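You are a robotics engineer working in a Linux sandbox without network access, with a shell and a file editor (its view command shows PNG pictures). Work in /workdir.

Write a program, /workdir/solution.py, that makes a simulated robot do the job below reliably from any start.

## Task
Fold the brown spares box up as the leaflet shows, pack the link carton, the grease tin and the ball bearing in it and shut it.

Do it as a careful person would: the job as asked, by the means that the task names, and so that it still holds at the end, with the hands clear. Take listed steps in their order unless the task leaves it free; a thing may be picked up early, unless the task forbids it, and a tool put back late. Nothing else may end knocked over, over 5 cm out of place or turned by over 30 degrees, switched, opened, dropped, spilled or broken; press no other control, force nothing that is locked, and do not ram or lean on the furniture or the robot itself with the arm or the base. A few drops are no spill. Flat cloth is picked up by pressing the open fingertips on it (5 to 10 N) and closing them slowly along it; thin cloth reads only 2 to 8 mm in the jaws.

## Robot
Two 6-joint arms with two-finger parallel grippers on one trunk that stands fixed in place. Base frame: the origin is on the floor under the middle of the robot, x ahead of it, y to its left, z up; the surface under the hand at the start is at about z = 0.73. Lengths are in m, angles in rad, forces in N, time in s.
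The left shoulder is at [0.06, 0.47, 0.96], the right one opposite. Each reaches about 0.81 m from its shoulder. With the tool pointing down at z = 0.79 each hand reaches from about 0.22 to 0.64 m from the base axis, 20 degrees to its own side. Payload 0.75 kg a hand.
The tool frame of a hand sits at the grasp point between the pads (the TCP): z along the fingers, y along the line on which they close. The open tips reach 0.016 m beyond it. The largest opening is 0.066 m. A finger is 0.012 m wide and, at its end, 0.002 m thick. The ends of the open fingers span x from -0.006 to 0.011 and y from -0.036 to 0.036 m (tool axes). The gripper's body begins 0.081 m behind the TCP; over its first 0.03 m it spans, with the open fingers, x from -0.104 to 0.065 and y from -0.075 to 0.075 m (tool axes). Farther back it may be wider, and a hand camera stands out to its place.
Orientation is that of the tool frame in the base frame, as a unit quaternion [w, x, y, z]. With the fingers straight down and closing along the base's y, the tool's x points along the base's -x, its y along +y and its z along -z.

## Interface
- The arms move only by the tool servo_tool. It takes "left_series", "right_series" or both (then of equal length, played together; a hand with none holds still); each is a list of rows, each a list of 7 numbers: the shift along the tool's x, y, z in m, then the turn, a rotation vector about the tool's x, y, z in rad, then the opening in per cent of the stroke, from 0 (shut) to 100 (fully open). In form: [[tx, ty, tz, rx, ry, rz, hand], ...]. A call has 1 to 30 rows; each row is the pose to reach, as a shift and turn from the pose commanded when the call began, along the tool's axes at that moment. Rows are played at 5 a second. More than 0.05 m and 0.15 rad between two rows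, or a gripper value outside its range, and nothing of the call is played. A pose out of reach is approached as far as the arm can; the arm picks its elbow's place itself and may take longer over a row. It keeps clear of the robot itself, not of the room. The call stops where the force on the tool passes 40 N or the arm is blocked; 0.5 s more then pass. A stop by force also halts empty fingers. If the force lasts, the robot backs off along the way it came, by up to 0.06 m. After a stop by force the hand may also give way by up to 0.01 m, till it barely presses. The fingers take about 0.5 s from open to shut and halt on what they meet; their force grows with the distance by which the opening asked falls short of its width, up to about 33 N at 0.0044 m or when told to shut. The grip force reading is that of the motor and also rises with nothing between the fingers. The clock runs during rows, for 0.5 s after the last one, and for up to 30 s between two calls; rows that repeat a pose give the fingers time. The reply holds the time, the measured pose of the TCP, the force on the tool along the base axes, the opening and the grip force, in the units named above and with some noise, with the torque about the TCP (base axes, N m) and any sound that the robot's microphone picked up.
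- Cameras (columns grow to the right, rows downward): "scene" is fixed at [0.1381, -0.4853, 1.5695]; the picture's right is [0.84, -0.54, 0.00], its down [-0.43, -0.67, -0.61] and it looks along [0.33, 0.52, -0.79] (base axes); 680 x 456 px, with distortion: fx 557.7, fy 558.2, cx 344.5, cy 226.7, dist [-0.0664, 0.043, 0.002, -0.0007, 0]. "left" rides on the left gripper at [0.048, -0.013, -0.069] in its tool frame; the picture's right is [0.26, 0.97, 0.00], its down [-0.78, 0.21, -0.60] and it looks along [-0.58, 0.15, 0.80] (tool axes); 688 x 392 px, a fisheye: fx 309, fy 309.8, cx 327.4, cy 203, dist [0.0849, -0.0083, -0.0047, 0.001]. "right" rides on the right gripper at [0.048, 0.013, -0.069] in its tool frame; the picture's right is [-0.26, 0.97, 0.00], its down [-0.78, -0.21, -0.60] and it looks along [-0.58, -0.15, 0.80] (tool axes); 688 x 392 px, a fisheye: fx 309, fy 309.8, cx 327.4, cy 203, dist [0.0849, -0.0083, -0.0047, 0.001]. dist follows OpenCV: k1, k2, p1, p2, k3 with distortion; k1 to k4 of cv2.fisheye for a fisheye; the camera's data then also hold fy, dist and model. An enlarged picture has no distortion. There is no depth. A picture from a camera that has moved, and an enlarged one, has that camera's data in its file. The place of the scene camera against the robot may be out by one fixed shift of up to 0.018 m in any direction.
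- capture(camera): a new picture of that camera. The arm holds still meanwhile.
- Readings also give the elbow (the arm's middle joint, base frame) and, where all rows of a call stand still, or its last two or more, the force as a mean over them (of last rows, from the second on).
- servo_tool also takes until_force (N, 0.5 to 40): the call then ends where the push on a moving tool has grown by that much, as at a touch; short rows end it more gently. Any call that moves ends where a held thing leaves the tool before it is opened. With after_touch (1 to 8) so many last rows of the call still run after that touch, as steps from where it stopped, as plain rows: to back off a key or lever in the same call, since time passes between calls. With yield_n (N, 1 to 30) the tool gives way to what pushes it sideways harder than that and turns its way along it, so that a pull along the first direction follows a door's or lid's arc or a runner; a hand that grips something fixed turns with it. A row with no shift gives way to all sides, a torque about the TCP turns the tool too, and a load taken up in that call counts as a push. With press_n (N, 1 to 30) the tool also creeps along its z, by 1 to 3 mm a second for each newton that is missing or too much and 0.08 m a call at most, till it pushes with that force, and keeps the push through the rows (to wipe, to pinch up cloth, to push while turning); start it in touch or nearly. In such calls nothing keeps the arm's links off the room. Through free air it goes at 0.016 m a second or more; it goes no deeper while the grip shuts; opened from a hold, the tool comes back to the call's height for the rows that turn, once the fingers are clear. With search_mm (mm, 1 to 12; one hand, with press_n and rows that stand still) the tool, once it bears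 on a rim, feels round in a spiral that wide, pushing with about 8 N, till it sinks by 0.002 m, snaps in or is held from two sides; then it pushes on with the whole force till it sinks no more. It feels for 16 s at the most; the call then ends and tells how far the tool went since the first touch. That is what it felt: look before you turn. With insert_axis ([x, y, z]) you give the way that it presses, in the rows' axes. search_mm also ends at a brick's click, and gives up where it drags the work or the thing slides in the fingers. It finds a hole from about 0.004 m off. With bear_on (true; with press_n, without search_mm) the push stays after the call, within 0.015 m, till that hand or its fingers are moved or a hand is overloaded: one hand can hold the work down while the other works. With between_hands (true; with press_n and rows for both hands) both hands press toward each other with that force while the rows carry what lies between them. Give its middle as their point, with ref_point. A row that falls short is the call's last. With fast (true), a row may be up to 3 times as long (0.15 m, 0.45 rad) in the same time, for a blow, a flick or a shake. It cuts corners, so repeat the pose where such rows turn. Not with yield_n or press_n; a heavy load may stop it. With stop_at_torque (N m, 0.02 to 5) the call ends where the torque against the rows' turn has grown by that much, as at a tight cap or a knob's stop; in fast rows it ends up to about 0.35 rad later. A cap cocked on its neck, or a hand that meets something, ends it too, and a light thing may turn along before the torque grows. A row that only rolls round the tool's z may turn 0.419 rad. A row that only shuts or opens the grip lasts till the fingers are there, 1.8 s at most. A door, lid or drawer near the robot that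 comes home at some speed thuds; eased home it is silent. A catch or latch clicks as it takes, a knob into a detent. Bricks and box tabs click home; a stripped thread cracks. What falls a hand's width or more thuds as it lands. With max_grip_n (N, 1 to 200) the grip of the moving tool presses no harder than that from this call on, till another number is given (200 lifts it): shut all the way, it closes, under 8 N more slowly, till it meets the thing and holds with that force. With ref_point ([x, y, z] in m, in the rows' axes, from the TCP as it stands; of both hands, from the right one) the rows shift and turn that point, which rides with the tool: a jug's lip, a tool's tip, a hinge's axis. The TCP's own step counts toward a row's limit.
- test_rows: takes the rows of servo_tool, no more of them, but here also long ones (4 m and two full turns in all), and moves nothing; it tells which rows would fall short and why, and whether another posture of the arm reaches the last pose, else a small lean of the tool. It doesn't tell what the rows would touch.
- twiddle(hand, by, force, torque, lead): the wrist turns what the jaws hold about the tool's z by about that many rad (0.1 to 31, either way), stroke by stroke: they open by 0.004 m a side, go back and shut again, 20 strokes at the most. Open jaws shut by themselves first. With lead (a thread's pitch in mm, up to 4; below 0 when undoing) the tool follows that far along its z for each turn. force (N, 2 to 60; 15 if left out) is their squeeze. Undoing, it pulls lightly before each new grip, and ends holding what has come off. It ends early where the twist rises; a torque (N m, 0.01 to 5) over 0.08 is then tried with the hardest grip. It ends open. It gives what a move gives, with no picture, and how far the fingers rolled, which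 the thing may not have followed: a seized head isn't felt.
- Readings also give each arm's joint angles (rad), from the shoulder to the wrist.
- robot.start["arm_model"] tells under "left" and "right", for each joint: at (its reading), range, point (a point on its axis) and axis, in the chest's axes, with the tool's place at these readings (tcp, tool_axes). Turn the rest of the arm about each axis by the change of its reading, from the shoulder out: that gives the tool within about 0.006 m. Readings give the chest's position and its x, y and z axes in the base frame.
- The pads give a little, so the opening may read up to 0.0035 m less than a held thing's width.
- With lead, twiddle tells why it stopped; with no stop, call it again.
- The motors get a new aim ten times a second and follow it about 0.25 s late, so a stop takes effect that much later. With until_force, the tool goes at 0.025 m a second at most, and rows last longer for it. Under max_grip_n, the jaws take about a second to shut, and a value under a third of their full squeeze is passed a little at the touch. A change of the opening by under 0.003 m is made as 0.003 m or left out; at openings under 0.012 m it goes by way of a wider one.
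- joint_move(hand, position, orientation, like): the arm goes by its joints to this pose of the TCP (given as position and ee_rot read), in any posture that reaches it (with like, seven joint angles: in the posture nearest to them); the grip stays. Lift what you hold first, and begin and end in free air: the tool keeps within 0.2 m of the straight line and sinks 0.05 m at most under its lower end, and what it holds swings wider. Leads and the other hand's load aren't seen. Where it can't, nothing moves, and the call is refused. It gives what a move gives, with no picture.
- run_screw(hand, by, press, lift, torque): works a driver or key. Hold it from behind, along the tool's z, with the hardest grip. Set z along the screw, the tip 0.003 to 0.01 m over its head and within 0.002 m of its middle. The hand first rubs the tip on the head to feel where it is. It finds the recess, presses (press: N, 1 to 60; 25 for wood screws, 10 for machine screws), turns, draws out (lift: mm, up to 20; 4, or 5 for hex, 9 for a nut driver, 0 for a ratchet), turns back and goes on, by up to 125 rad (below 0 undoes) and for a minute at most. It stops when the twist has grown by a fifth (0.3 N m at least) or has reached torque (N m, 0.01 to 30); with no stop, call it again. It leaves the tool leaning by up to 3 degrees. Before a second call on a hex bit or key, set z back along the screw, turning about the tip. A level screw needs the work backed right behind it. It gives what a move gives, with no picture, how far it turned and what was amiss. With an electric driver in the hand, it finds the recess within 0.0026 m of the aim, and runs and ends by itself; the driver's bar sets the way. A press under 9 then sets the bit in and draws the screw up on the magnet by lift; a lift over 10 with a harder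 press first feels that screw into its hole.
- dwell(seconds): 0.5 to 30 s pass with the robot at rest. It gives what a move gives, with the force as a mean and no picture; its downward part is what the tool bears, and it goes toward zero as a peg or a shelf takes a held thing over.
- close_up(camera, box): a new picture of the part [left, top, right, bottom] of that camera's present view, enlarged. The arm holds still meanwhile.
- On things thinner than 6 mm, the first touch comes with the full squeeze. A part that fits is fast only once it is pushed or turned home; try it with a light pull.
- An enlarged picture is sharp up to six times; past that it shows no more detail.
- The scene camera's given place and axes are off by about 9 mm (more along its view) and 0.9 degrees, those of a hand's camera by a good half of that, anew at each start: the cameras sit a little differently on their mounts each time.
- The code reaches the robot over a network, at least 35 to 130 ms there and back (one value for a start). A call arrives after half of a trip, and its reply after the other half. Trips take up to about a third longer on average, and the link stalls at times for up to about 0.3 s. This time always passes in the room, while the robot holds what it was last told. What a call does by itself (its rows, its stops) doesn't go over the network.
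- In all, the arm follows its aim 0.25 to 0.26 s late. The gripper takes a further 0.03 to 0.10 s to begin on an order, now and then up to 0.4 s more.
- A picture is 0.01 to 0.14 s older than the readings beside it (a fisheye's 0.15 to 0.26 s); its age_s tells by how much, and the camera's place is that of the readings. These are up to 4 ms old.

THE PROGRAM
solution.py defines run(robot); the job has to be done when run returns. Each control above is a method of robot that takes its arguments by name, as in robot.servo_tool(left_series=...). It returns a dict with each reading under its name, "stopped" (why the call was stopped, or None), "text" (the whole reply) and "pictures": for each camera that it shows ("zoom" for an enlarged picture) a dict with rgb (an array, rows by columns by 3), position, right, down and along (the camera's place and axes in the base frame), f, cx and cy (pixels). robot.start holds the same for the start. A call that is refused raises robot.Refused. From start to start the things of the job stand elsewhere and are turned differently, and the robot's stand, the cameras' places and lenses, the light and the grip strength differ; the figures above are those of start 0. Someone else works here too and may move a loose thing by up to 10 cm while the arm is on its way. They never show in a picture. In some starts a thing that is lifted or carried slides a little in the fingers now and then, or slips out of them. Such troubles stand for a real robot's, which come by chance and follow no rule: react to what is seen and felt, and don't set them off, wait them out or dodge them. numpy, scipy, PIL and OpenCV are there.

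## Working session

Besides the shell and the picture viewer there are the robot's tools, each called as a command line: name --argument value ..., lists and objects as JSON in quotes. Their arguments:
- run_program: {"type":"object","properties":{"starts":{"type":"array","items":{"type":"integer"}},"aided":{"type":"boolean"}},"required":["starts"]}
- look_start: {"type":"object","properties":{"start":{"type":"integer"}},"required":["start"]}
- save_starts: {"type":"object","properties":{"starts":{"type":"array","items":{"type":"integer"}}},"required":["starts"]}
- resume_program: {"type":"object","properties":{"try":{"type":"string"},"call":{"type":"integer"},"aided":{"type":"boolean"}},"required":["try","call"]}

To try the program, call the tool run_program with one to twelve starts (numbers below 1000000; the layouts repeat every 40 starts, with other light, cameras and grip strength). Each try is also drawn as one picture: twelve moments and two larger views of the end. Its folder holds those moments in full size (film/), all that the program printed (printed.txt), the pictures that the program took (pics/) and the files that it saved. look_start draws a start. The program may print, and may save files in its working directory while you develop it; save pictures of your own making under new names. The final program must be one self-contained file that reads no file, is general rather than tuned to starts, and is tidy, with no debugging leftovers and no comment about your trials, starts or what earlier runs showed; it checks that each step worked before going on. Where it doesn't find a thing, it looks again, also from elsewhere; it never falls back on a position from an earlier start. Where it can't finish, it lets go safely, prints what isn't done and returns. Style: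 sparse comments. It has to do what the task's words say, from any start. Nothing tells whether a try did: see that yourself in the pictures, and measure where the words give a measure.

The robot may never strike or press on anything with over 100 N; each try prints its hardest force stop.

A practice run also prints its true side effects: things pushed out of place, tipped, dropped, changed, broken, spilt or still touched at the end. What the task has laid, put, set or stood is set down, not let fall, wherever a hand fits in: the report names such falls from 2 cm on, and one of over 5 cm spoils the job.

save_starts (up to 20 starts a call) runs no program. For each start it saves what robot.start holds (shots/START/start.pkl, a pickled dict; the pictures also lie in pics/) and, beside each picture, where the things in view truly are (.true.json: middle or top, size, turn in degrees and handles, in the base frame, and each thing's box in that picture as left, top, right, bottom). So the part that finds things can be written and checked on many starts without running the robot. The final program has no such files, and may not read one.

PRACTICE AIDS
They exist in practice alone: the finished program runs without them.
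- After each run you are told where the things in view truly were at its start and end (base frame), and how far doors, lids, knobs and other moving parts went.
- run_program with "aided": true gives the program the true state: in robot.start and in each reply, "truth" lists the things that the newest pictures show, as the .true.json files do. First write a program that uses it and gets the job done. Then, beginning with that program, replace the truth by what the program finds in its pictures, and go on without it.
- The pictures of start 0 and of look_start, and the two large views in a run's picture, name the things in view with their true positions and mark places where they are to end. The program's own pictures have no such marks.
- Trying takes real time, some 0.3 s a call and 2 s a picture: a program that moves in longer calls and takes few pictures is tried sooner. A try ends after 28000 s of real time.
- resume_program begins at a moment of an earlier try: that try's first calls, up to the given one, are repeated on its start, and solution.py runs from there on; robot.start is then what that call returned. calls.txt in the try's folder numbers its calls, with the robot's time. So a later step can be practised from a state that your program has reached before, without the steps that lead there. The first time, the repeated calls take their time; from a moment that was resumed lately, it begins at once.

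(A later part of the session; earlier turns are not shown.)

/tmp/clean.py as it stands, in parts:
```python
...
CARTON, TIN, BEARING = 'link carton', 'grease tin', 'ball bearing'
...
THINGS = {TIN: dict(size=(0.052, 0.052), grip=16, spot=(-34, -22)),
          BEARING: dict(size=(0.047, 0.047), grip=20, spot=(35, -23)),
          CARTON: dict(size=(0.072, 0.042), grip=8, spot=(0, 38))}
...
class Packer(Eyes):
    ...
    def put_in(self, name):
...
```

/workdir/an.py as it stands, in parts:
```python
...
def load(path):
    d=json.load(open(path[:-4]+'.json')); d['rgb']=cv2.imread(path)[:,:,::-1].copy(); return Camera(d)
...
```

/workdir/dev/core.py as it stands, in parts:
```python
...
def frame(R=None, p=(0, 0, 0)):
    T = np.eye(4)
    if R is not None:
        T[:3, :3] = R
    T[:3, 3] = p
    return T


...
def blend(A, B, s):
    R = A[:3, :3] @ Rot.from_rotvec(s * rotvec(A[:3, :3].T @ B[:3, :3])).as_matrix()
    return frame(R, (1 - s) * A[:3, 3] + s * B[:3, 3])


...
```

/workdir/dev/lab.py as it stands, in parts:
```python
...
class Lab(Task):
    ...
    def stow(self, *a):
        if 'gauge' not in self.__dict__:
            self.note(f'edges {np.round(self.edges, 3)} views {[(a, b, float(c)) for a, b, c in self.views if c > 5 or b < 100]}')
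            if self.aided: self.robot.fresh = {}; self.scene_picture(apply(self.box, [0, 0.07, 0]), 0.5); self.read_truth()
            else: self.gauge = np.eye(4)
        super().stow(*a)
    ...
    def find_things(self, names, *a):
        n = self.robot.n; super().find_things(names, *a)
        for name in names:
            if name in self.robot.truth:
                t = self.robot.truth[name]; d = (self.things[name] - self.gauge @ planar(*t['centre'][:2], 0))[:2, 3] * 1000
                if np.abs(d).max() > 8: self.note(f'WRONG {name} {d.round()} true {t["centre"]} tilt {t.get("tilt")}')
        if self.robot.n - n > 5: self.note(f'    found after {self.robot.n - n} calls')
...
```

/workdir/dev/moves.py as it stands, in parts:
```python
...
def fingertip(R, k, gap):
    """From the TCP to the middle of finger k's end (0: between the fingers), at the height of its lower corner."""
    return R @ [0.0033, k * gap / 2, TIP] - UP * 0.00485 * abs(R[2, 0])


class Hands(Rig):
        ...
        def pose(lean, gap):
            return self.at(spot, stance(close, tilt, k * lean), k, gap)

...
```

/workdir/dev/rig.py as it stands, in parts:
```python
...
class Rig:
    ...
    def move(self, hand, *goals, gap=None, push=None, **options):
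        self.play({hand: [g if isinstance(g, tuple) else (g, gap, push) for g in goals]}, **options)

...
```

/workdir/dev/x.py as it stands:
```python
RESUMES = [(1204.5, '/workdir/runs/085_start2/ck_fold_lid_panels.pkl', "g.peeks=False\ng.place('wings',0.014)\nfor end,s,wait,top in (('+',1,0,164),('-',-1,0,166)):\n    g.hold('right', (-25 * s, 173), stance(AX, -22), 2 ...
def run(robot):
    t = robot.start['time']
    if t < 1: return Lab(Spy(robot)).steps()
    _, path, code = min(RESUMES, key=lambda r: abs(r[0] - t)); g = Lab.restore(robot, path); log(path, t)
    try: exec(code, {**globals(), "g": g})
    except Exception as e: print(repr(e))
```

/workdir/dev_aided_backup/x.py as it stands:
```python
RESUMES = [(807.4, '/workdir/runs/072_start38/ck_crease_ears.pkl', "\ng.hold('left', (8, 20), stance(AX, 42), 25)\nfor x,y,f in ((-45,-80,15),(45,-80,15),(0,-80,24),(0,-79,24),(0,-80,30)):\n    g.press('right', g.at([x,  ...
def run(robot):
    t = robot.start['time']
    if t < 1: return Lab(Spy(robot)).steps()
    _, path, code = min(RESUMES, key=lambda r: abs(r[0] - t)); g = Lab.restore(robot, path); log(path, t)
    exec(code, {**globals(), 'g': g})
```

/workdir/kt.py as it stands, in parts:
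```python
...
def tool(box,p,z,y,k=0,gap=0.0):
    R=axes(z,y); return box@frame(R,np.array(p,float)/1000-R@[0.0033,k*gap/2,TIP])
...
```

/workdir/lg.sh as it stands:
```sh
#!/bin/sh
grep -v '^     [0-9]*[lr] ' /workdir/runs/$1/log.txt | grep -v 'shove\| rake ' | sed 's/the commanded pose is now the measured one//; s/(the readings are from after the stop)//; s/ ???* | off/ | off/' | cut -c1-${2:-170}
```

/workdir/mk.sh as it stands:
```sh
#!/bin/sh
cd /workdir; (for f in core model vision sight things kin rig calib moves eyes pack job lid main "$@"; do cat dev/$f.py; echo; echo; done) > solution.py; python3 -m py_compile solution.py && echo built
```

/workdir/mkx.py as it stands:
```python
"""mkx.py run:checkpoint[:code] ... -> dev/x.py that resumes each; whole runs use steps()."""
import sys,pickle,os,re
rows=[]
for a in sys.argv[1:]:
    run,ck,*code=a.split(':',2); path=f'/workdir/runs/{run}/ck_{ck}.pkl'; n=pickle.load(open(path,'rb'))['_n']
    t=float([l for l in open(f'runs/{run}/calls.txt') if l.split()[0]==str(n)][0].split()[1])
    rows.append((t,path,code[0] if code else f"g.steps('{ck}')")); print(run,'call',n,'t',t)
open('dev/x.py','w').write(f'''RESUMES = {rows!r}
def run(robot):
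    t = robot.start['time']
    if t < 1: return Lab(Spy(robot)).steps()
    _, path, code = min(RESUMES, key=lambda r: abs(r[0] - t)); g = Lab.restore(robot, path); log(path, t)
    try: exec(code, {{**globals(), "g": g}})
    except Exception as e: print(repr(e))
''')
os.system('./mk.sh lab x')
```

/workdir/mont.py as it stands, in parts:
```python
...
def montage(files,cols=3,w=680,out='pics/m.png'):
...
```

View /workdir/runs/090_start43/film.png

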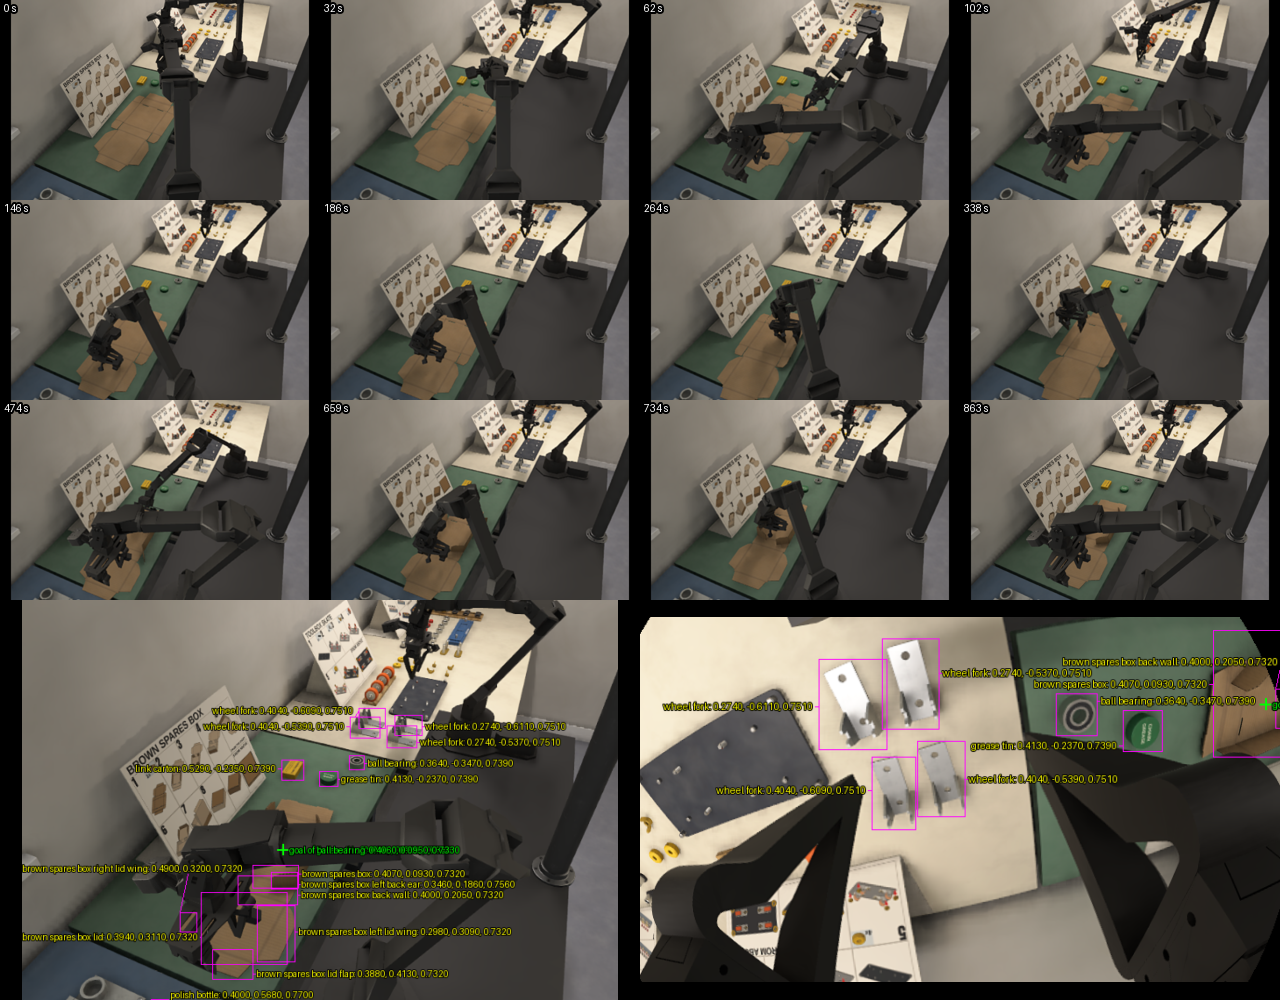

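```bash
cd /workdir; python3 -c "
from mont import montage
p='runs/090_start43/pics/'
montage([p+f for f in ('361_right.png','360_left.png','382_right.png','443_right.png')],2,688)"; sed -n '316,326p' runs/090_start43/calls.txt | cut -c1-250
```

```text
316 686.0 s servo_tool
317 686.8 s servo_tool
318 687.9 s servo_tool
319 689.5 s servo_tool
320 694.7 s servo_tool
321 699.1 s servo_tool
322 700.7 s servo_tool
323 701.4 s servo_tool
324 704.8 s servo_tool
325 710.3 s servo_tool
326 711.6 s servo_tool
```

View /workdir/pics/m.png

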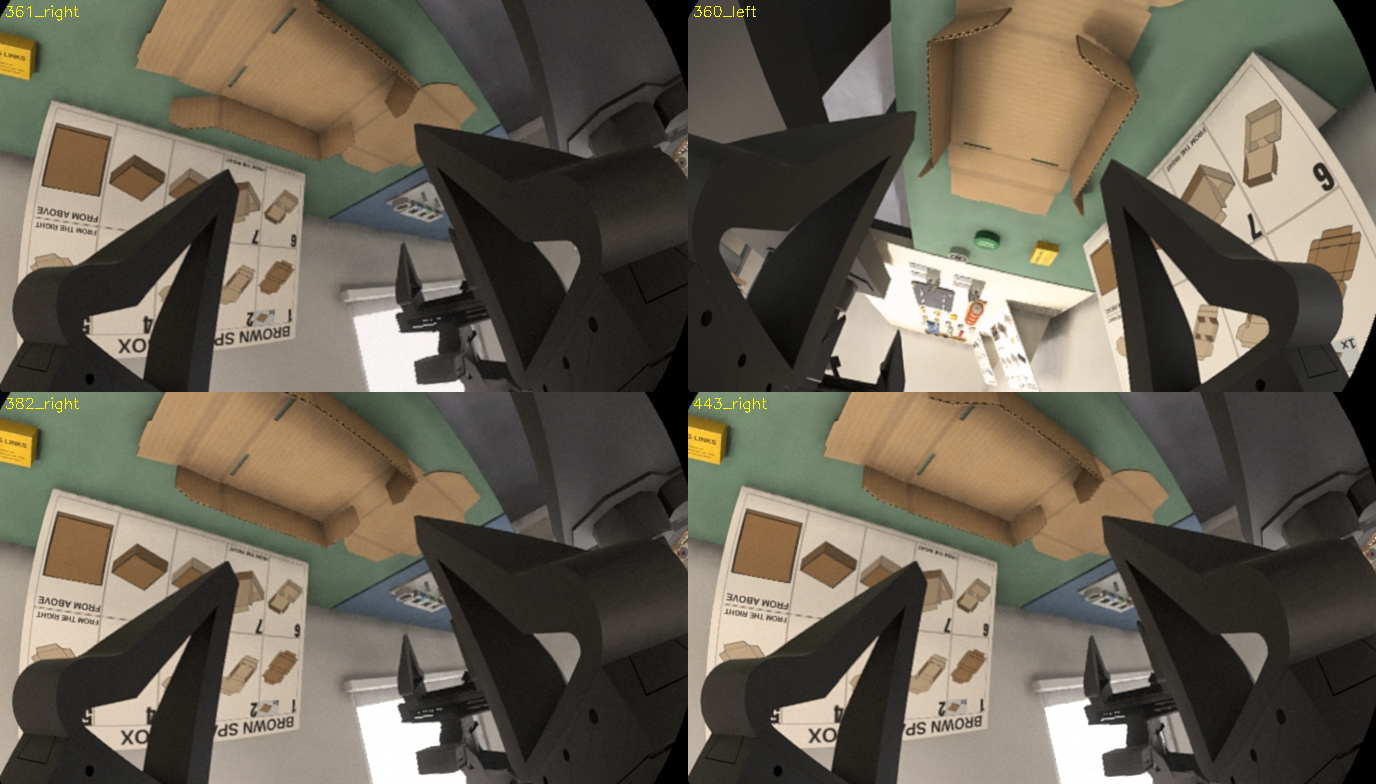

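```bash
cd /workdir; python3 mkx.py "085_start2:fold_lid_panels"
```

```text
built
085_start2 call 580 t 1204.5
```

run_program --starts '[43,44,45,46,48,50]' --aided true

```text
start 43: the program ran to its end; ended at 1427 s after 718 calls; force stops 1, the hardest at 44 N; side effects: none; picture: runs/091_start43/film.png
truly, at the start (base frame, m): brown spares box middle [0.411, 0.017, 0.731], turned -3.0 degrees; link carton middle [0.573, -0.264, 0.739], turned 94.0 degrees; brown spares box inside top [0.411, 0.019, 0.733], turned -3.0 degrees; grease tin middle [0.489, -0.272, 0.739], turned 1.0 degrees; ball bearing middle [0.364, -0.347, 0.739], turned 149.0 degrees; brown spares box left side middle [0.304, 0.023, 0.731], turned to -0.0 degrees (shut 90.0, open 0.0); brown spares box inner wall middle [0.402, -0.151, 0.731], turned to 0.0 degrees (shut 90.0, open 0.0); brown spares box left back ear middle [0.311, 0.134, 0.731], turned to 0.0 degrees (shut 90.0, open 0.0); brown spares box left front ear middle [0.298, -0.09, 0.731], turned to -0.0 degrees (shut 90.0, open 0.0); brown spares box wall top middle [0.403, -0.123, 0.731], turned to -0.0 degrees (shut 90.0, open 0.0); brown spares box back wall middle [0.417, 0.129, 0.731], turned to -0.0 degrees (shut 90.0, open 0.0); brown spares box front wall middle [0.405, -0.095, 0.731], turned to -0.0 degrees (shut 90.0, open 0.0); brown spares box right front ear middle [0.511, -0.101, 0.731], turned to -0.0 degrees (shut 90.0, open 0.0); wheel fork middle [0.404, -0.539, 0.751], turned -88.0 degrees; brown spares box left lid wing middle [0.327, 0.243, 0.731], turned to 0.0 degrees (shut 90.0, open 0.0); brown spares box right side middle [0.517, 0.011, 0.731], turned to -0.0 degrees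 (shut 90.0, open 0.0)
truly, at the end (base frame, m): brown spares box middle [0.399, -0.121, 0.731], turned -1.0 degrees; wheel fork middle [0.274, -0.537, 0.751], turned -92.0 degrees; polish bottle middle [0.4, 0.568, 0.77], turned -90.0 degrees; wheel fork middle [0.274, -0.611, 0.751], turned -87.0 degrees; wheel fork middle [0.404, -0.539, 0.751], turned -88.0 degrees; wheel fork middle [0.404, -0.609, 0.751], turned -93.0 degrees; brown spares box wall top middle [0.398, -0.204, 0.782], turned to 87.8 degrees (shut 90.0, open 0.0); brown spares box front wall middle [0.397, -0.208, 0.757], turned to 89.4 degrees (shut 90.0, open 0.0); brown spares box lid flap middle [0.398, -0.196, 0.764], turned to 88.1 degrees (shut 90.0, open 0.0); brown spares box inner wall middle [0.398, -0.2, 0.757], turned to 91.4 degrees (shut 90.0, open 0.0)
truly, parts that move: brown spares box left side turns from 90 (shut) to 0 (open) degrees: -0 at the start, -0 to 156.6 on the way, 89.4 at the end; brown spares box inner wall turns from 90 (shut) to 0 (open) degrees: 0 at the start, 0 to 112.9 on the way, 91.4 at the end; brown spares box left back ear turns from 90 (shut) to 0 (open) degrees: 0 at the start, -64.6 to 172 on the way, 89.4 at the end; brown spares box left front ear turns from 90 (shut) to 0 (open) degrees: -0 at the start, -64.6 to 139.1 on the way, 89.6 at the end; brown spares box wall top turns from 90 (shut) to 0 (open) degrees: -0 at the start, -0 to 102.2 on the way, 87.8 at the end; brown spares box back wall turns from 90 (shut) to 0 (open) degrees: -0 at the start, -0.2 to 90.5 on the way, 87.4 at the end; brown spares box front wall turns from 90 (shut) to 0 (open) degrees: -0 at the start, -0.1 to 92.6 on the way, 89.4 at the end; brown spares box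 right front ear turns from 90 (shut) to 0 (open) degrees: -0 at the start, -72.1 to 132.5 on the way, 89.6 at the end
done 718 1428

start 44: the program ran to its end; ended at 1660 s after 798 calls; force stops 0; side effects: none; picture: runs/091_start44/film.png
truly, at the start (base frame, m): brown spares box middle [0.435, 0.047, 0.731], turned -6.0 degrees; link carton middle [0.598, -0.279, 0.739], turned 80.0 degrees; brown spares box inside top [0.435, 0.048, 0.733], turned -6.0 degrees; grease tin middle [0.602, -0.185, 0.739], turned 29.0 degrees; ball bearing middle [0.389, -0.259, 0.739], turned -126.0 degrees; brown spares box left side middle [0.328, 0.057, 0.731], turned to 0.0 degrees (shut 90.0, open 0.0); brown spares box left front ear middle [0.317, -0.055, 0.731], turned to -0.0 degrees (shut 90.0, open 0.0); brown spares box front wall middle [0.423, -0.065, 0.731], turned to -0.0 degrees (shut 90.0, open 0.0); brown spares box left back ear middle [0.34, 0.168, 0.731], turned to 0.0 degrees (shut 90.0, open 0.0); brown spares box wall top middle [0.42, -0.093, 0.731], turned to -0.0 degrees (shut 90.0, open 0.0); brown spares box back wall middle [0.446, 0.158, 0.731], turned to -0.0 degrees (shut 90.0, open 0.0); brown spares box inner wall middle [0.418, -0.121, 0.731], turned to 0.0 degrees (shut 90.0, open 0.0); brown spares box right side middle [0.541, 0.036, 0.731], turned to 0.0 degrees (shut 90.0, open 0.0); brown spares box right front ear middle [0.529, -0.076, 0.731], turned to -0.0 degrees (shut 90.0, open 0.0); box leaflet middle [0.657, 0.096, 0.873], turned -90.0 degrees; brown spares box right back ear middle [0.552, 0.146, 0.731], turned to 0.0 degrees (shut 90.0, open 0.0)
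truly, at the end (base frame, m): brown spares box middle [0.4, -0.134, 0.731], turned -2.0 degrees; brown spares box inside top [0.401, -0.132, 0.733], turned -2.0 degrees; wheel fork middle [0.274, -0.487, 0.751], turned -92.0 degrees; wheel fork middle [0.274, -0.561, 0.751], turned -87.0 degrees; wheel fork middle [0.404, -0.489, 0.751], turned -88.0 degrees; wheel fork middle [0.404, -0.558, 0.751], turned -93.0 degrees; brown spares box wall top middle [0.398, -0.218, 0.782], turned to 87.5 degrees (shut 90.0, open 0.0); brown spares box front wall middle [0.397, -0.221, 0.757], turned to 89.4 degrees (shut 90.0, open 0.0); brown spares box inner wall middle [0.398, -0.214, 0.757], turned to 91.7 degrees (shut 90.0, open 0.0); brown spares box lid flap middle [0.398, -0.209, 0.759], turned to 86.8 degrees (shut 90.0, open 0.0)
truly, parts that move: brown spares box left side turns from 90 (shut) to 0 (open) degrees: 0 at the start, 0 to 156.5 on the way, 89.8 at the end; brown spares box left front ear turns from 90 (shut) to 0 (open) degrees: -0 at the start, -64.4 to 139 on the way, 89.6 at the end; brown spares box front wall turns from 90 (shut) to 0 (open) degrees: -0 at the start, -0.1 to 92.2 on the way, 89.4 at the end; brown spares box left back ear turns from 90 (shut) to 0 (open) degrees: 0 at the start, -64.4 to 172 on the way, 90.9 at the end; brown spares box wall top turns from 90 (shut) to 0 (open) degrees: -0 at the start, -0 to 103.9 on the way, 87.5 at the end; brown spares box back wall turns from 90 (shut) to 0 (open) degrees: -0 at the start, -0.2 to 90.5 on the way, 87.6 at the end; brown spares box inner wall turns from 90 (shut) to 0 (open) degrees: 0 at the start, 0 to 113.5 on the way, 91.7 at the end; brown spares box right side turns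 from 90 (shut) to 0 (open) degrees: 0 at the start, 0 to 158.1 on the way, 89.5 at the end
done 798 1660

start 45: the program ran to its end; ended at 1247 s after 628 calls; force stops 0; side effects: spare links was dropped, not set down; link carton was let fall 6 cm into its place; picture: runs/091_start45/film.png
truly, at the start (base frame, m): brown spares box middle [0.408, 0.124, 0.731], turned -3.0 degrees; link carton middle [0.623, -0.168, 0.739], turned -129.0 degrees; brown spares box inside top [0.408, 0.126, 0.733], turned -3.0 degrees; grease tin middle [0.501, -0.172, 0.739], turned -164.0 degrees; ball bearing middle [0.402, -0.19, 0.739], turned 101.0 degrees; brown spares box inner wall middle [0.4, -0.044, 0.731], turned to 0.0 degrees (shut 90.0, open 0.0); brown spares box left side middle [0.302, 0.129, 0.731], turned to 0.0 degrees (shut 90.0, open 0.0); brown spares box wall top middle [0.402, -0.016, 0.731], turned to -0.0 degrees (shut 90.0, open 0.0); brown spares box left front ear middle [0.297, 0.017, 0.731], turned to -0.0 degrees (shut 90.0, open 0.0); brown spares box front wall middle [0.403, 0.013, 0.731], turned to -0.0 degrees (shut 90.0, open 0.0); brown spares box left back ear middle [0.307, 0.241, 0.731], turned to 0.0 degrees (shut 90.0, open 0.0); wheel fork middle [0.404, -0.439, 0.751], turned -88.0 degrees; brown spares box back wall middle [0.414, 0.236, 0.731], turned to -0.0 degrees (shut 90.0, open 0.0); wheel fork middle [0.274, -0.437, 0.751], turned -92.0 degrees; brown spares box right side middle [0.515, 0.119, 0.731], turned to 0.0 degrees (shut 90.0, open 0.0); brown spares box right front ear middle [0.509, 0.007, 0.731], turned to -0.0 degrees (shut 90.0, open 0.0)
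truly, at the end (base frame, m): brown spares box middle [0.419, -0.039, 0.731], turned 2.0 degrees; link carton middle [0.505, -0.147, 0.751], turned -164.0 degrees; brown spares box inside top [0.419, -0.037, 0.733], turned 2.0 degrees; grease tin middle [0.388, -0.06, 0.742], turned -162.0 degrees; ball bearing middle [0.456, -0.063, 0.742], turned 104.0 degrees; brown spares box wall top middle [0.422, -0.122, 0.782], turned to 88.1 degrees (shut 90.0, open 0.0); brown spares box front wall middle [0.423, -0.125, 0.757], turned to 89.4 degrees (shut 90.0, open 0.0); brown spares box inner wall middle [0.422, -0.118, 0.757], turned to 91.1 degrees (shut 90.0, open 0.0); brown spares box left front ear middle [0.37, -0.124, 0.757], turned to 89.6 degrees (shut 90.0, open 0.0); brown spares box right front ear middle [0.475, -0.12, 0.757], turned to 89.6 degrees (shut 90.0, open 0.0); brown spares box left side middle [0.337, -0.042, 0.757], turned to 89.4 degrees (shut 90.0, open 0.0); brown spares box right side middle [0.501, -0.035, 0.757], turned to 89.8 degrees (shut 90.0, open 0.0); wheel fork middle [0.404, -0.439, 0.751], turned -88.0 degrees; wheel fork middle [0.274, -0.437, 0.751], turned -92.0 degrees; brown spares box left back ear middle [0.362, 0.042, 0.757], turned to 91.7 degrees (shut 90.0, open 0.0); brown spares box right back ear middle [0.469, 0.046, 0.757], turned to 92.1 degrees (shut 90.0, open 0.0)
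truly, parts that move: brown spares box inner wall turns from 90 (shut) to 0 (open) degrees: 0 at the start, 0 to 119.7 on the way, 91.1 at the end; brown spares box left side turns from 90 (shut) to 0 (open) degrees: 0 at the start, 0 to 156 on the way, 89.4 at the end; brown spares box wall top turns from 90 (shut) to 0 (open) degrees: -0 at the start, -0 to 104.9 on the way, 88.1 at the end; brown spares box left front ear turns from 90 (shut) to 0 (open) degrees: -0 at the start, -62.9 to 139.6 on the way, 89.6 at the end; brown spares box front wall turns from 90 (shut) to 0 (open) degrees: -0 at the start, -0.1 to 92.1 on the way, 89.4 at the end; brown spares box left back ear turns from 90 (shut) to 0 (open) degrees: 0 at the start, -62.9 to 172 on the way, 91.7 at the end; brown spares box back wall turns from 90 (shut) to 0 (open) degrees: -0 at the start, -0.1 to 0.5 on the way, 0 at the end; brown spares box right side turns from 90 (shut) to 0 (open) degrees: 0 at the start, 0 to 159.1 on the way, 89.8 at the end
FAILED pack cannot find the link carton

start 46: the program ran to its end; ended at 1525 s after 755 calls; force stops 0; side effects: none; picture: runs/091_start46/film.png
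truly, at the start (base frame, m): brown spares box middle [0.455, 0.147, 0.731], turned 5.0 degrees; link carton middle [0.488, -0.099, 0.739], turned -115.0 degrees; brown spares box inside top [0.454, 0.149, 0.733], turned 5.0 degrees; grease tin middle [0.624, -0.149, 0.739], turned -82.0 degrees; ball bearing middle [0.458, -0.202, 0.739], turned 24.0 degrees; brown spares box left side middle [0.348, 0.138, 0.731], turned to 0.0 degrees (shut 90.0, open 0.0); brown spares box left back ear middle [0.339, 0.249, 0.731], turned to 0.0 degrees (shut 90.0, open 0.0); brown spares box back wall middle [0.445, 0.258, 0.731], turned to -0.0 degrees (shut 90.0, open 0.0); brown spares box left front ear middle [0.358, 0.026, 0.731], turned to -0.0 degrees (shut 90.0, open 0.0); brown spares box inner wall middle [0.469, -0.021, 0.731], turned to 0.0 degrees (shut 90.0, open 0.0); brown spares box left lid wing middle [0.34, 0.36, 0.731], turned to 0.0 degrees (shut 90.0, open 0.0); brown spares box front wall middle [0.464, 0.036, 0.731], turned to -0.0 degrees (shut 90.0, open 0.0); brown spares box wall top middle [0.466, 0.007, 0.731], turned to -0.0 degrees (shut 90.0, open 0.0); brown spares box lid middle [0.436, 0.364, 0.731], turned to 0.0 degrees (shut 90.0, open 0.0); brown spares box right side middle [0.561, 0.156, 0.731], turned to 0.0 degrees (shut 90.0, open 0.0); brown spares box right back ear middle [0.551, 0.267, 0.731], turned to 0.0 degrees (shut 90.0, open 0.0)
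truly, at the end (base frame, m): brown spares box middle [0.406, -0.134, 0.731], turned -1.0 degrees; brown spares box inside top [0.406, -0.132, 0.733], turned -1.0 degrees; wheel fork middle [0.324, -0.461, 0.751], turned -87.0 degrees; wheel fork middle [0.324, -0.387, 0.751], turned -92.0 degrees; wheel fork middle [0.454, -0.459, 0.751], turned -93.0 degrees; wheel fork middle [0.454, -0.389, 0.751], turned -88.0 degrees; brown spares box wall top middle [0.403, -0.217, 0.782], turned to 84.2 degrees (shut 90.0, open 0.0); brown spares box left front ear middle [0.351, -0.216, 0.757], turned to 89.6 degrees (shut 90.0, open 0.0); brown spares box front wall middle [0.403, -0.22, 0.757], turned to 89.4 degrees (shut 90.0, open 0.0); brown spares box inner wall middle [0.404, -0.213, 0.758], turned to 94.9 degrees (shut 90.0, open 0.0); brown spares box lid flap middle [0.404, -0.209, 0.759], turned to 87.5 degrees (shut 90.0, open 0.0)
truly, parts that move: brown spares box left side turns from 90 (shut) to 0 (open) degrees: 0 at the start, 0 to 157.7 on the way, 89.7 at the end; brown spares box left back ear turns from 90 (shut) to 0 (open) degrees: 0 at the start, -68.2 to 172 on the way, 91.5 at the end; brown spares box back wall turns from 90 (shut) to 0 (open) degrees: -0 at the start, -0.1 to 90.6 on the way, 88.3 at the end; brown spares box left front ear turns from 90 (shut) to 0 (open) degrees: -0 at the start, -68.2 to 136.5 on the way, 89.6 at the end; brown spares box inner wall turns from 90 (shut) to 0 (open) degrees: 0 at the start, 0 to 114.5 on the way, 94.9 at the end; brown spares box left lid wing turns from 90 (shut) to 0 (open) degrees: 0 at the start, 0 to 172 on the way, 95.1 at the end; brown spares box front wall turns from 90 (shut)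 to 0 (open) degrees: -0 at the start, -0.1 to 92.3 on the way, 89.4 at the end; brown spares box wall top turns from 90 (shut) to 0 (open) degrees: -0 at the start, -0 to 102.1 on the way, 84.2 at the end
done 755 1525

start 48: the program ran to its end; ended at 1539 s after 760 calls; force stops 0; side effects: none; picture: runs/091_start48/film.png
truly, at the start (base frame, m): brown spares box middle [0.375, 0.121, 0.731], turned 3.0 degrees; link carton middle [0.313, -0.225, 0.739], turned 92.0 degrees; brown spares box inside top [0.375, 0.122, 0.733], turned 3.0 degrees; grease tin middle [0.401, -0.143, 0.739], turned 34.0 degrees; ball bearing middle [0.538, -0.122, 0.739], turned 91.0 degrees; brown spares box left side middle [0.269, 0.115, 0.731], turned to -0.0 degrees (shut 90.0, open 0.0); brown spares box front wall middle [0.382, 0.009, 0.731], turned to -0.0 degrees (shut 90.0, open 0.0); brown spares box left front ear middle [0.275, 0.002, 0.731], turned to -0.0 degrees (shut 90.0, open 0.0); brown spares box wall top middle [0.383, -0.019, 0.731], turned to -0.0 degrees (shut 90.0, open 0.0); brown spares box inner wall middle [0.385, -0.047, 0.731], turned to 0.0 degrees (shut 90.0, open 0.0); brown spares box back wall middle [0.369, 0.232, 0.731], turned to -0.0 degrees (shut 90.0, open 0.0); brown spares box right side middle [0.482, 0.127, 0.731], turned to -0.0 degrees (shut 90.0, open 0.0); brown spares box left back ear middle [0.263, 0.226, 0.731], turned to 0.0 degrees (shut 90.0, open 0.0); brown spares box right front ear middle [0.488, 0.014, 0.731], turned to -0.0 degrees (shut 90.0, open 0.0); brown spares box right back ear middle [0.475, 0.238, 0.731], turned to 0.0 degrees (shut 90.0, open 0.0); box leaflet middle [0.659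, 0.13, 0.873], turned -90.0 degrees
truly, at the end (base frame, m): brown spares box middle [0.413, -0.143, 0.731], turned -1.0 degrees; brown spares box inside top [0.413, -0.141, 0.733], turned -1.0 degrees; wheel fork middle [0.274, -0.511, 0.751], turned -87.0 degrees; wheel fork middle [0.274, -0.437, 0.751], turned -92.0 degrees; wheel fork middle [0.404, -0.508, 0.751], turned -93.0 degrees; polish bottle middle [0.4, 0.668, 0.77], turned -90.0 degrees; wheel fork middle [0.404, -0.439, 0.751], turned -88.0 degrees; felt wheel middle [0.322, 0.704, 0.739], turned 90.0 degrees; compound bar middle [0.405, 0.739, 0.766], turned -98.0 degrees; felt wheel middle [0.322, 0.787, 0.739], turned 90.0 degrees; compound bar middle [0.405, 0.807, 0.766], turned -84.0 degrees; brown spares box wall top middle [0.412, -0.226, 0.782], turned to 89.2 degrees (shut 90.0, open 0.0); brown spares box front wall middle [0.412, -0.23, 0.757], turned to 89.4 degrees (shut 90.0, open 0.0); brown spares box inner wall middle [0.412, -0.222, 0.757], turned to 90.0 degrees (shut 90.0, open 0.0); brown spares box lid flap middle [0.412, -0.218, 0.76], turned to 87.0 degrees (shut 90.0, open 0.0); compound bar middle [0.405, 0.875, 0.766], turned -87.0 degrees
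truly, parts that move: brown spares box left side turns from 90 (shut) to 0 (open) degrees: -0 at the start, -0 to 151.4 on the way, 89.5 at the end; brown spares box front wall turns from 90 (shut) to 0 (open) degrees: -0 at the start, -0.1 to 92.1 on the way, 89.4 at the end; brown spares box left front ear turns from 90 (shut) to 0 (open) degrees: -0 at the start, -46.8 to 137.3 on the way, 89.6 at the end; brown spares box wall top turns from 90 (shut) to 0 (open) degrees: -0 at the start, -0 to 110.1 on the way, 89.2 at the end; brown spares box inner wall turns from 90 (shut) to 0 (open) degrees: 0 at the start, 0 to 109.1 on the way, 90 at the end; brown spares box back wall turns from 90 (shut) to 0 (open) degrees: -0 at the start, -0.4 to 90.5 on the way, 87.6 at the end; brown spares box right side turns from 90 (shut) to 0 (open) degrees: -0 at the start, -0 to 158.7 on the way, 89.6 at the end; brown spares box left back ear turns from 90 (shut) to 0 (open) degrees: 0 at the start, -46.7 to 172 on the way, 90.1 at the end
done 760 1538

start 50: the program ran to its end; ended at 1414 s after 693 calls; force stops 0; side effects: none; picture: runs/091_start50/film.png
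truly, at the start (base frame, m): brown spares box middle [0.413, 0.122, 0.731], turned 6.0 degrees; link carton middle [0.643, -0.236, 0.739], turned 29.0 degrees; brown spares box inside top [0.413, 0.123, 0.733], turned 6.0 degrees; grease tin middle [0.572, -0.147, 0.739], turned 73.0 degrees; ball bearing middle [0.418, -0.261, 0.739], turned -119.0 degrees; wheel fork middle [0.454, -0.439, 0.751], turned -88.0 degrees; wheel fork middle [0.454, -0.509, 0.751], turned -93.0 degrees; wheel fork middle [0.324, -0.437, 0.751], turned -92.0 degrees; wheel fork middle [0.324, -0.511, 0.751], turned -87.0 degrees; brown spares box left front ear middle [0.32, -0.002, 0.731], turned to -0.0 degrees (shut 90.0, open 0.0); brown spares box left side middle [0.307, 0.11, 0.731], turned to -0.0 degrees (shut 90.0, open 0.0); brown spares box front wall middle [0.425, 0.011, 0.731], turned to -0.0 degrees (shut 90.0, open 0.0); brown spares box wall top middle [0.429, -0.018, 0.731], turned to -0.0 degrees (shut 90.0, open 0.0); brown spares box inner wall middle [0.432, -0.045, 0.731], turned to 0.0 degrees (shut 90.0, open 0.0); brown spares box left back ear middle [0.295, 0.22, 0.731], turned to 0.0 degrees (shut 90.0, open 0.0); brown spares box back wall middle [0.401, 0.233, 0.731], turned to -0.0 degrees (shut 90.0, open 0.0)
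truly, at the end (base frame, m): brown spares box middle [0.407, -0.129, 0.731], turned 0.0 degrees; brown spares box inside top [0.407, -0.127, 0.733], turned 0.0 degrees; wheel fork middle [0.324, -0.511, 0.751], turned -87.0 degrees; wheel fork middle [0.324, -0.437, 0.751], turned -92.0 degrees; wheel fork middle [0.454, -0.509, 0.751], turned -93.0 degrees; wheel fork middle [0.454, -0.439, 0.751], turned -88.0 degrees; brown spares box wall top middle [0.407, -0.213, 0.782], turned to 87.3 degrees (shut 90.0, open 0.0); brown spares box front wall middle [0.407, -0.216, 0.757], turned to 89.4 degrees (shut 90.0, open 0.0); brown spares box inner wall middle [0.407, -0.209, 0.757], turned to 91.8 degrees (shut 90.0, open 0.0); brown spares box lid flap middle [0.407, -0.205, 0.761], turned to 88.0 degrees (shut 90.0, open 0.0)
truly, parts that move: brown spares box left front ear turns from 90 (shut) to 0 (open) degrees: -0 at the start, -61.3 to 139.7 on the way, 89.6 at the end; brown spares box left side turns from 90 (shut) to 0 (open) degrees: -0 at the start, -0 to 155.6 on the way, 89.2 at the end; brown spares box front wall turns from 90 (shut) to 0 (open) degrees: -0 at the start, -0.1 to 92.4 on the way, 89.4 at the end; brown spares box wall top turns from 90 (shut) to 0 (open) degrees: -0 at the start, -0 to 105.1 on the way, 87.3 at the end; brown spares box inner wall turns from 90 (shut) to 0 (open) degrees: 0 at the start, 0 to 116.4 on the way, 91.8 at the end; brown spares box left back ear turns from 90 (shut) to 0 (open) degrees: 0 at the start, -61.3 to 172 on the way, 90.6 at the end; brown spares box back wall turns from 90 (shut) to 0 (open) degrees: -0 at the start, -0.1 to 90.5 on the way, 88.3 at the end; brown spares box lid flap turns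 from 90 (shut) to 0 (open) degrees: 0 at the start, 0 to 126.1 on the way, 88 at the end
done 693 1414
```

```bash
cd /workdir; cat > sm.sh <<'E'
#!/bin/sh
for d in /workdir/runs/$1*; do echo "== $(basename $d)"; grep -E '#[1-9]|TROUBLE|STOP|WRONG|POSE|CARRY|MOVED|FAILED|fit 0\.[0-5]|TEXT|astray \[.[a-z]' $d/log.txt | grep -vE 'click|left the tool.*measured one|WRONG bend:[0-9]*/[0-9]* \||WRONG back:9./9. lid:[56]' | sed 's/the commanded pose is now the measured one//; s/(the readings are from after the stop)//; s/ | off.*//; s/look ([^)]*)//' | cut -c1-${2:-150}; done
E
chmod +x sm.sh; ./sm.sh 091 200
```

```text
== 091_start43
[104 179s] slide the box to its place #1
  TEXT 144 stopped in row 3 (left hand): the force on the tool passed its limit at 44 N ; 
  STOP left before [0.3312, 0.1809, 0.7557] [0.7, -3.4, 12.1] after [0.323, 0.1819, 0.7641] [-3.5, 2.5, 4.4] [0.648, 0.902, 0.0, 1.36, 0.361, 1.574, -1.07] [[0.003, 0.011, 0.002, -0.006, 0.002, 0.0, 5
  STOP right before [0.2653, -0.5164, 1.0029] [-0.3, -0.3, 0.4] after [0.2653, -0.5164, 1.0029] [-0.4, 0.0, -0.9] [-0.229, -0.454, 0.0, 2.203, 0.007, 1.428, -0.248] [[0]]
[144 269s] TROUBLE Trouble('stopped in row 3 (left hand): the force on the tool passed its limit at 44 N ; ')
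[432 848s]    WRONG lid:-5/0 | bear+=90
[442 867s]    WRONG lid:-5/0 | 
[714 1418s]     fit 0.41
[718 1428s]     fit 0.51
== 091_start44
[126 224s] slide the box to its place #1
[268 558s] fold the back ears in #1
[290 605s] slide the box to its place #1
[479 973s]    WRONG fear+:100/90 bend:137/179 | inner=89 top=91
== 091_start45
[249 502s] fold the back ears in #1
[271 550s] slide the box to its place #1
[470 939s]    WRONG fear+:99/90 bend:140/179 | inner=88 top=91
[628 1247s] FAILED pack: cannot find the link carton
== 091_start46
[106 185s] slide the box to its place #1
[212 423s]    WRONG wing-:-5/0 | bear-=-36 fear-=-36 side-=92
[429 859s]    WRONG fear-:84/90 bend:189/179 | inner=92 top=87
[474 954s]    WRONG flap:5/0 | bear+=92 top=85
[482 970s]    WRONG flap:5/0 | 
[755 1525s]    POSE [ 3.4 -3.5] -0.2 | 
== 091_start48
[98 171s] slide the box to its place #1
[394 793s]    WRONG fear-:84/90 bend:189/179 | inner=87 top=92
[497 992s] MOVED? link carton from [ 0.313 -0.221] true [0.37, -0.213, 0.739]
[582 1153s] prise up the wing- #1
[739 1498s]     fit 0.50
[739 1498s]    WRONG back:8/90 lid:-1/63 | lid=63
== 091_start50
[193 383s]    WRONG bear-:-37/-32 bend:8/13 | bear-=-32 fear-=-32 side-=91
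[396 800s]    WRONG fear-:83/90 bend:189/179 | inner=90 top=90
```

```bash
cd /workdir; ./lg.sh 091_start45 | sed -n '/checkpoint pack/,$p' | tail -22; ./lg.sh 091_start43 | sed -n '/checkpoint fold_ears/,/checkpoint fold_front/p' | grep -v ' fit '
```

```text
[500 1014s]     found after 6 calls
[506 1026s]     fit 0.79
[506 1026s]   look (0.421 0.094 2) |  | off -1 -1 0.4
[506 1026s] slide the box to its place #0
[528 1072s]     fit 0.91
[528 1072s]   look (0.415 -0.041 2) | inner=91 top=88 | off 13 -0 3.1
[534 1082s]     found after 6 calls
[534 1082s] packing: astray [] outside ['grease tin', 'ball bearing', 'link carton'] 180 233 264
[540 1094s]     found after 6 calls
[559 1126s]     fit 0.90
[559 1126s]   look (0.416 -0.041 2) |  | off 0 -1 0.2
[565 1137s]     found after 6 calls
[565 1137s] packing: astray [] outside ['ball bearing', 'link carton'] 5 234 263
[571 1149s]     found after 6 calls
[589 1181s]     fit 0.88
[589 1181s]   look (0.416 -0.040 2) |  | off 1 0 0.5
[591 1186s] packing: astray [] outside ['link carton'] 5 3 261
  TEXT 600 stopped in row 17 (right hand): the held thing left the tool; 
[600 1203s] CARRY stopped in row 17 (right hand): the held thing left the tool; 
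[610 1219s]     fit 0.91
[610 1219s]   look (0.416 -0.040 2) |  | off 1 -0 0.4
[628 1247s] FAILED pack: cannot find the link carton
[236 464s] === checkpoint fold_ears
[236 464s] fold the back ears in #0
[245 487s]   peek top tip [-47.2  61.   20.9] F [-1.   2.   0.7] gap 0 | bear-=136 side-=85 | off -1 1 0.0
[250 497s]   peek top tip [52.3 57.5 22.8] F [-2.8  2.   0.9] gap 0 | bear+=133 bear-=70 side+=82 side-=82 | off 1 1 -1.6
[260 514s]   look (0.412 0.147 -0) WRONG bend:8/13 | bear+=68 | off 1 1 -1.3
[260 514s] fold the front ears in #0
[260 514s] slide the box to its place #0
[274 540s]   look (0.409 0.096 -0) WRONG bend:8/12 |  | off 2 3 0.6
[281 560s]   peek top tip [-56.7 -50.8  27.2] F [-1.6 -3.   1.7] gap 0 | fear-=139 side-=71 | off 1 -0 -0.2
[286 571s]   peek top tip [ 54.8 -55.9  27.9] F [-3.1 -3.3  1.1] gap 0 | fear+=132 fear-=72 side-=74 | off 1 -1 1.3
[296 589s]   look (0.410 0.096 1) | fear+=69 | off 2 -0 1.6
[296 589s] set the sides upright #0
[316 630s]   look (0.412 0.095 1) | side+=92 side-=92 | off -0 1 0.5
[316 630s] === checkpoint fold_front
```

```bash
cd /workdir; ls runs/091_start45/v0{59,60,61,62}*png | tr '\n' ' '; sed -n '592,603p' runs/091_start45/calls.txt | tr '\n' ';'; python3 - <<'E'
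import pickle,glob
from mont import montage
fs=sorted(glob.glob('/workdir/runs/091_start45/v059*png')+glob.glob('/workdir/runs/091_start45/v06*png'))
print([f[-14:] for f in fs])
montage([fs[1],fs[2],fs[3],fs[6]],2,688)
d=pickle.load(open('/workdir/runs/091_start45/ck_610.pkl','rb'))['_truth']
print({k:v for k,v in d.items() if 'link' in k})
E
```

```text
runs/091_start45/v0591_right.png runs/091_start45/v0593_right.png runs/091_start45/v0595_right.png runs/091_start45/v0603_zoom.png runs/091_start45/v0608_left.png runs/091_start45/v0609_right.png runs/091_start45/v0612_right.png runs/091_start45/v0614_right.png runs/091_start45/v0616_right.png runs/091_start45/v0618_right.png runs/091_start45/v0620_right.png runs/091_start45/v0622_right.png runs/091_start45/v0624_right.png runs/091_start45/v0626_right.png runs/091_start45/v0628_right.png 592 1189.9 s servo_tool;593 1190.0 s capture;594 1192.6 s servo_tool;595 1192.7 s capture;596 1193.6 s servo_tool;597 1194.4 s servo_tool;598 1195.8 s servo_tool;599 1197.9 s servo_tool;600 1203.0 s servo_tool;601 1204.2 s servo_tool;602 1205.0 s servo_tool;603 1205.1 s close_up;['0591_right.png', '0593_right.png', '0595_right.png', 'v0603_zoom.png', 'v0608_left.png', '0609_right.png', '0612_right.png', '0614_right.png', '0616_right.png', '0618_right.png', '0620_right.png', '0622_right.png', '0624_right.png', '0626_right.png', '0628_right.png']
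{'link carton': {'name': 'link carton', 'centre': [0.505, -0.147, 0.751], 'size': [0.072, 0.042, 0.018], 'yaw': -164.0, 'tilt': 90, 'foot_top_z': [0.73, 0.772]}}
```

View /workdir/pics/m.png

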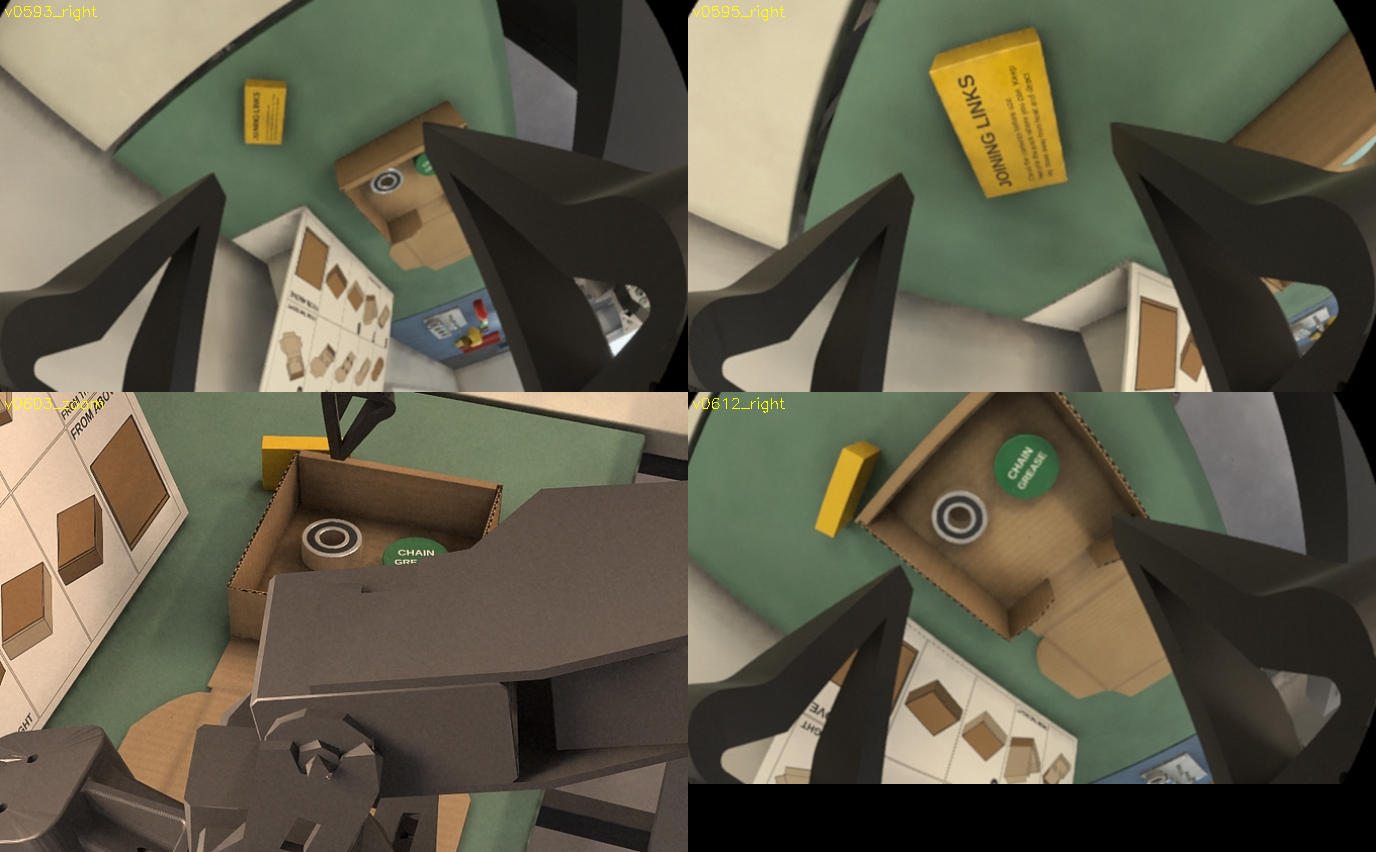

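```bash
cd /workdir; grep -B3 -A3 CARRY runs/078_start1/log.txt | cut -c1-160; cat > /tmp/e2.py <<'E'
def carry(goal):
    arm=g.arms['right']
    up, over = (frame(T[:3, :3], [*T[:2, 3], goal[2, 3] + z]) for T, z in ((arm.goal, 0.066), (goal, 0.066)))
    def show(tag):
        g.robot.fresh={}; g.robot.capture(camera='right'); t=g.robot.truth['link carton']
        log(tag,'tip',(arm.pose()[:3,3]+fingertip(arm.pose()[:3,:3],0,0)).round(4),'gap',arm.gap,g.reply['right_grip_force'],t['centre'],t['yaw'],t['tilt'],t['foot_top_z'],'link carton' in g.robot.fresh)
    show('gripped')
    for i,T in enumerate([up]+[blend(up,over,s) for s in (.2,.3,.4,.5,.6,.8,1)]):
        try: g.move('right',T,step=.015,turn=.07,carrying=True)
        finally: show(i)
    raise KeyError
g.carry=carry
g.find_things(THINGS,True); g.stow([CARTON]); g.put_in(CARTON)
E
python3 mkx.py "091_start45:589:$(cat /tmp/e2.py)"
```

```text
[547 1074s]   look (0.411 -0.035 -1) |  | off -2 0 -0.2
[549 1080s] packing: astray [] outside ['link carton'] 2 1 282
  TEXT 558 stopped in row 7 (right hand): the held thing left the tool; the commanded pose is now the measured one
[558 1094s] CARRY stopped in row 7 (right hand): the held thing left the tool; the commanded pose is now the measured one
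[568 1110s]     fit 0.91
[568 1110s]   look (0.410 -0.035 -1) |  | off -2 -0 -0.3
[570 1115s] packing: astray [] outside ['link carton'] 1 2 283
built
091_start45 call 589 t 1181.4
```

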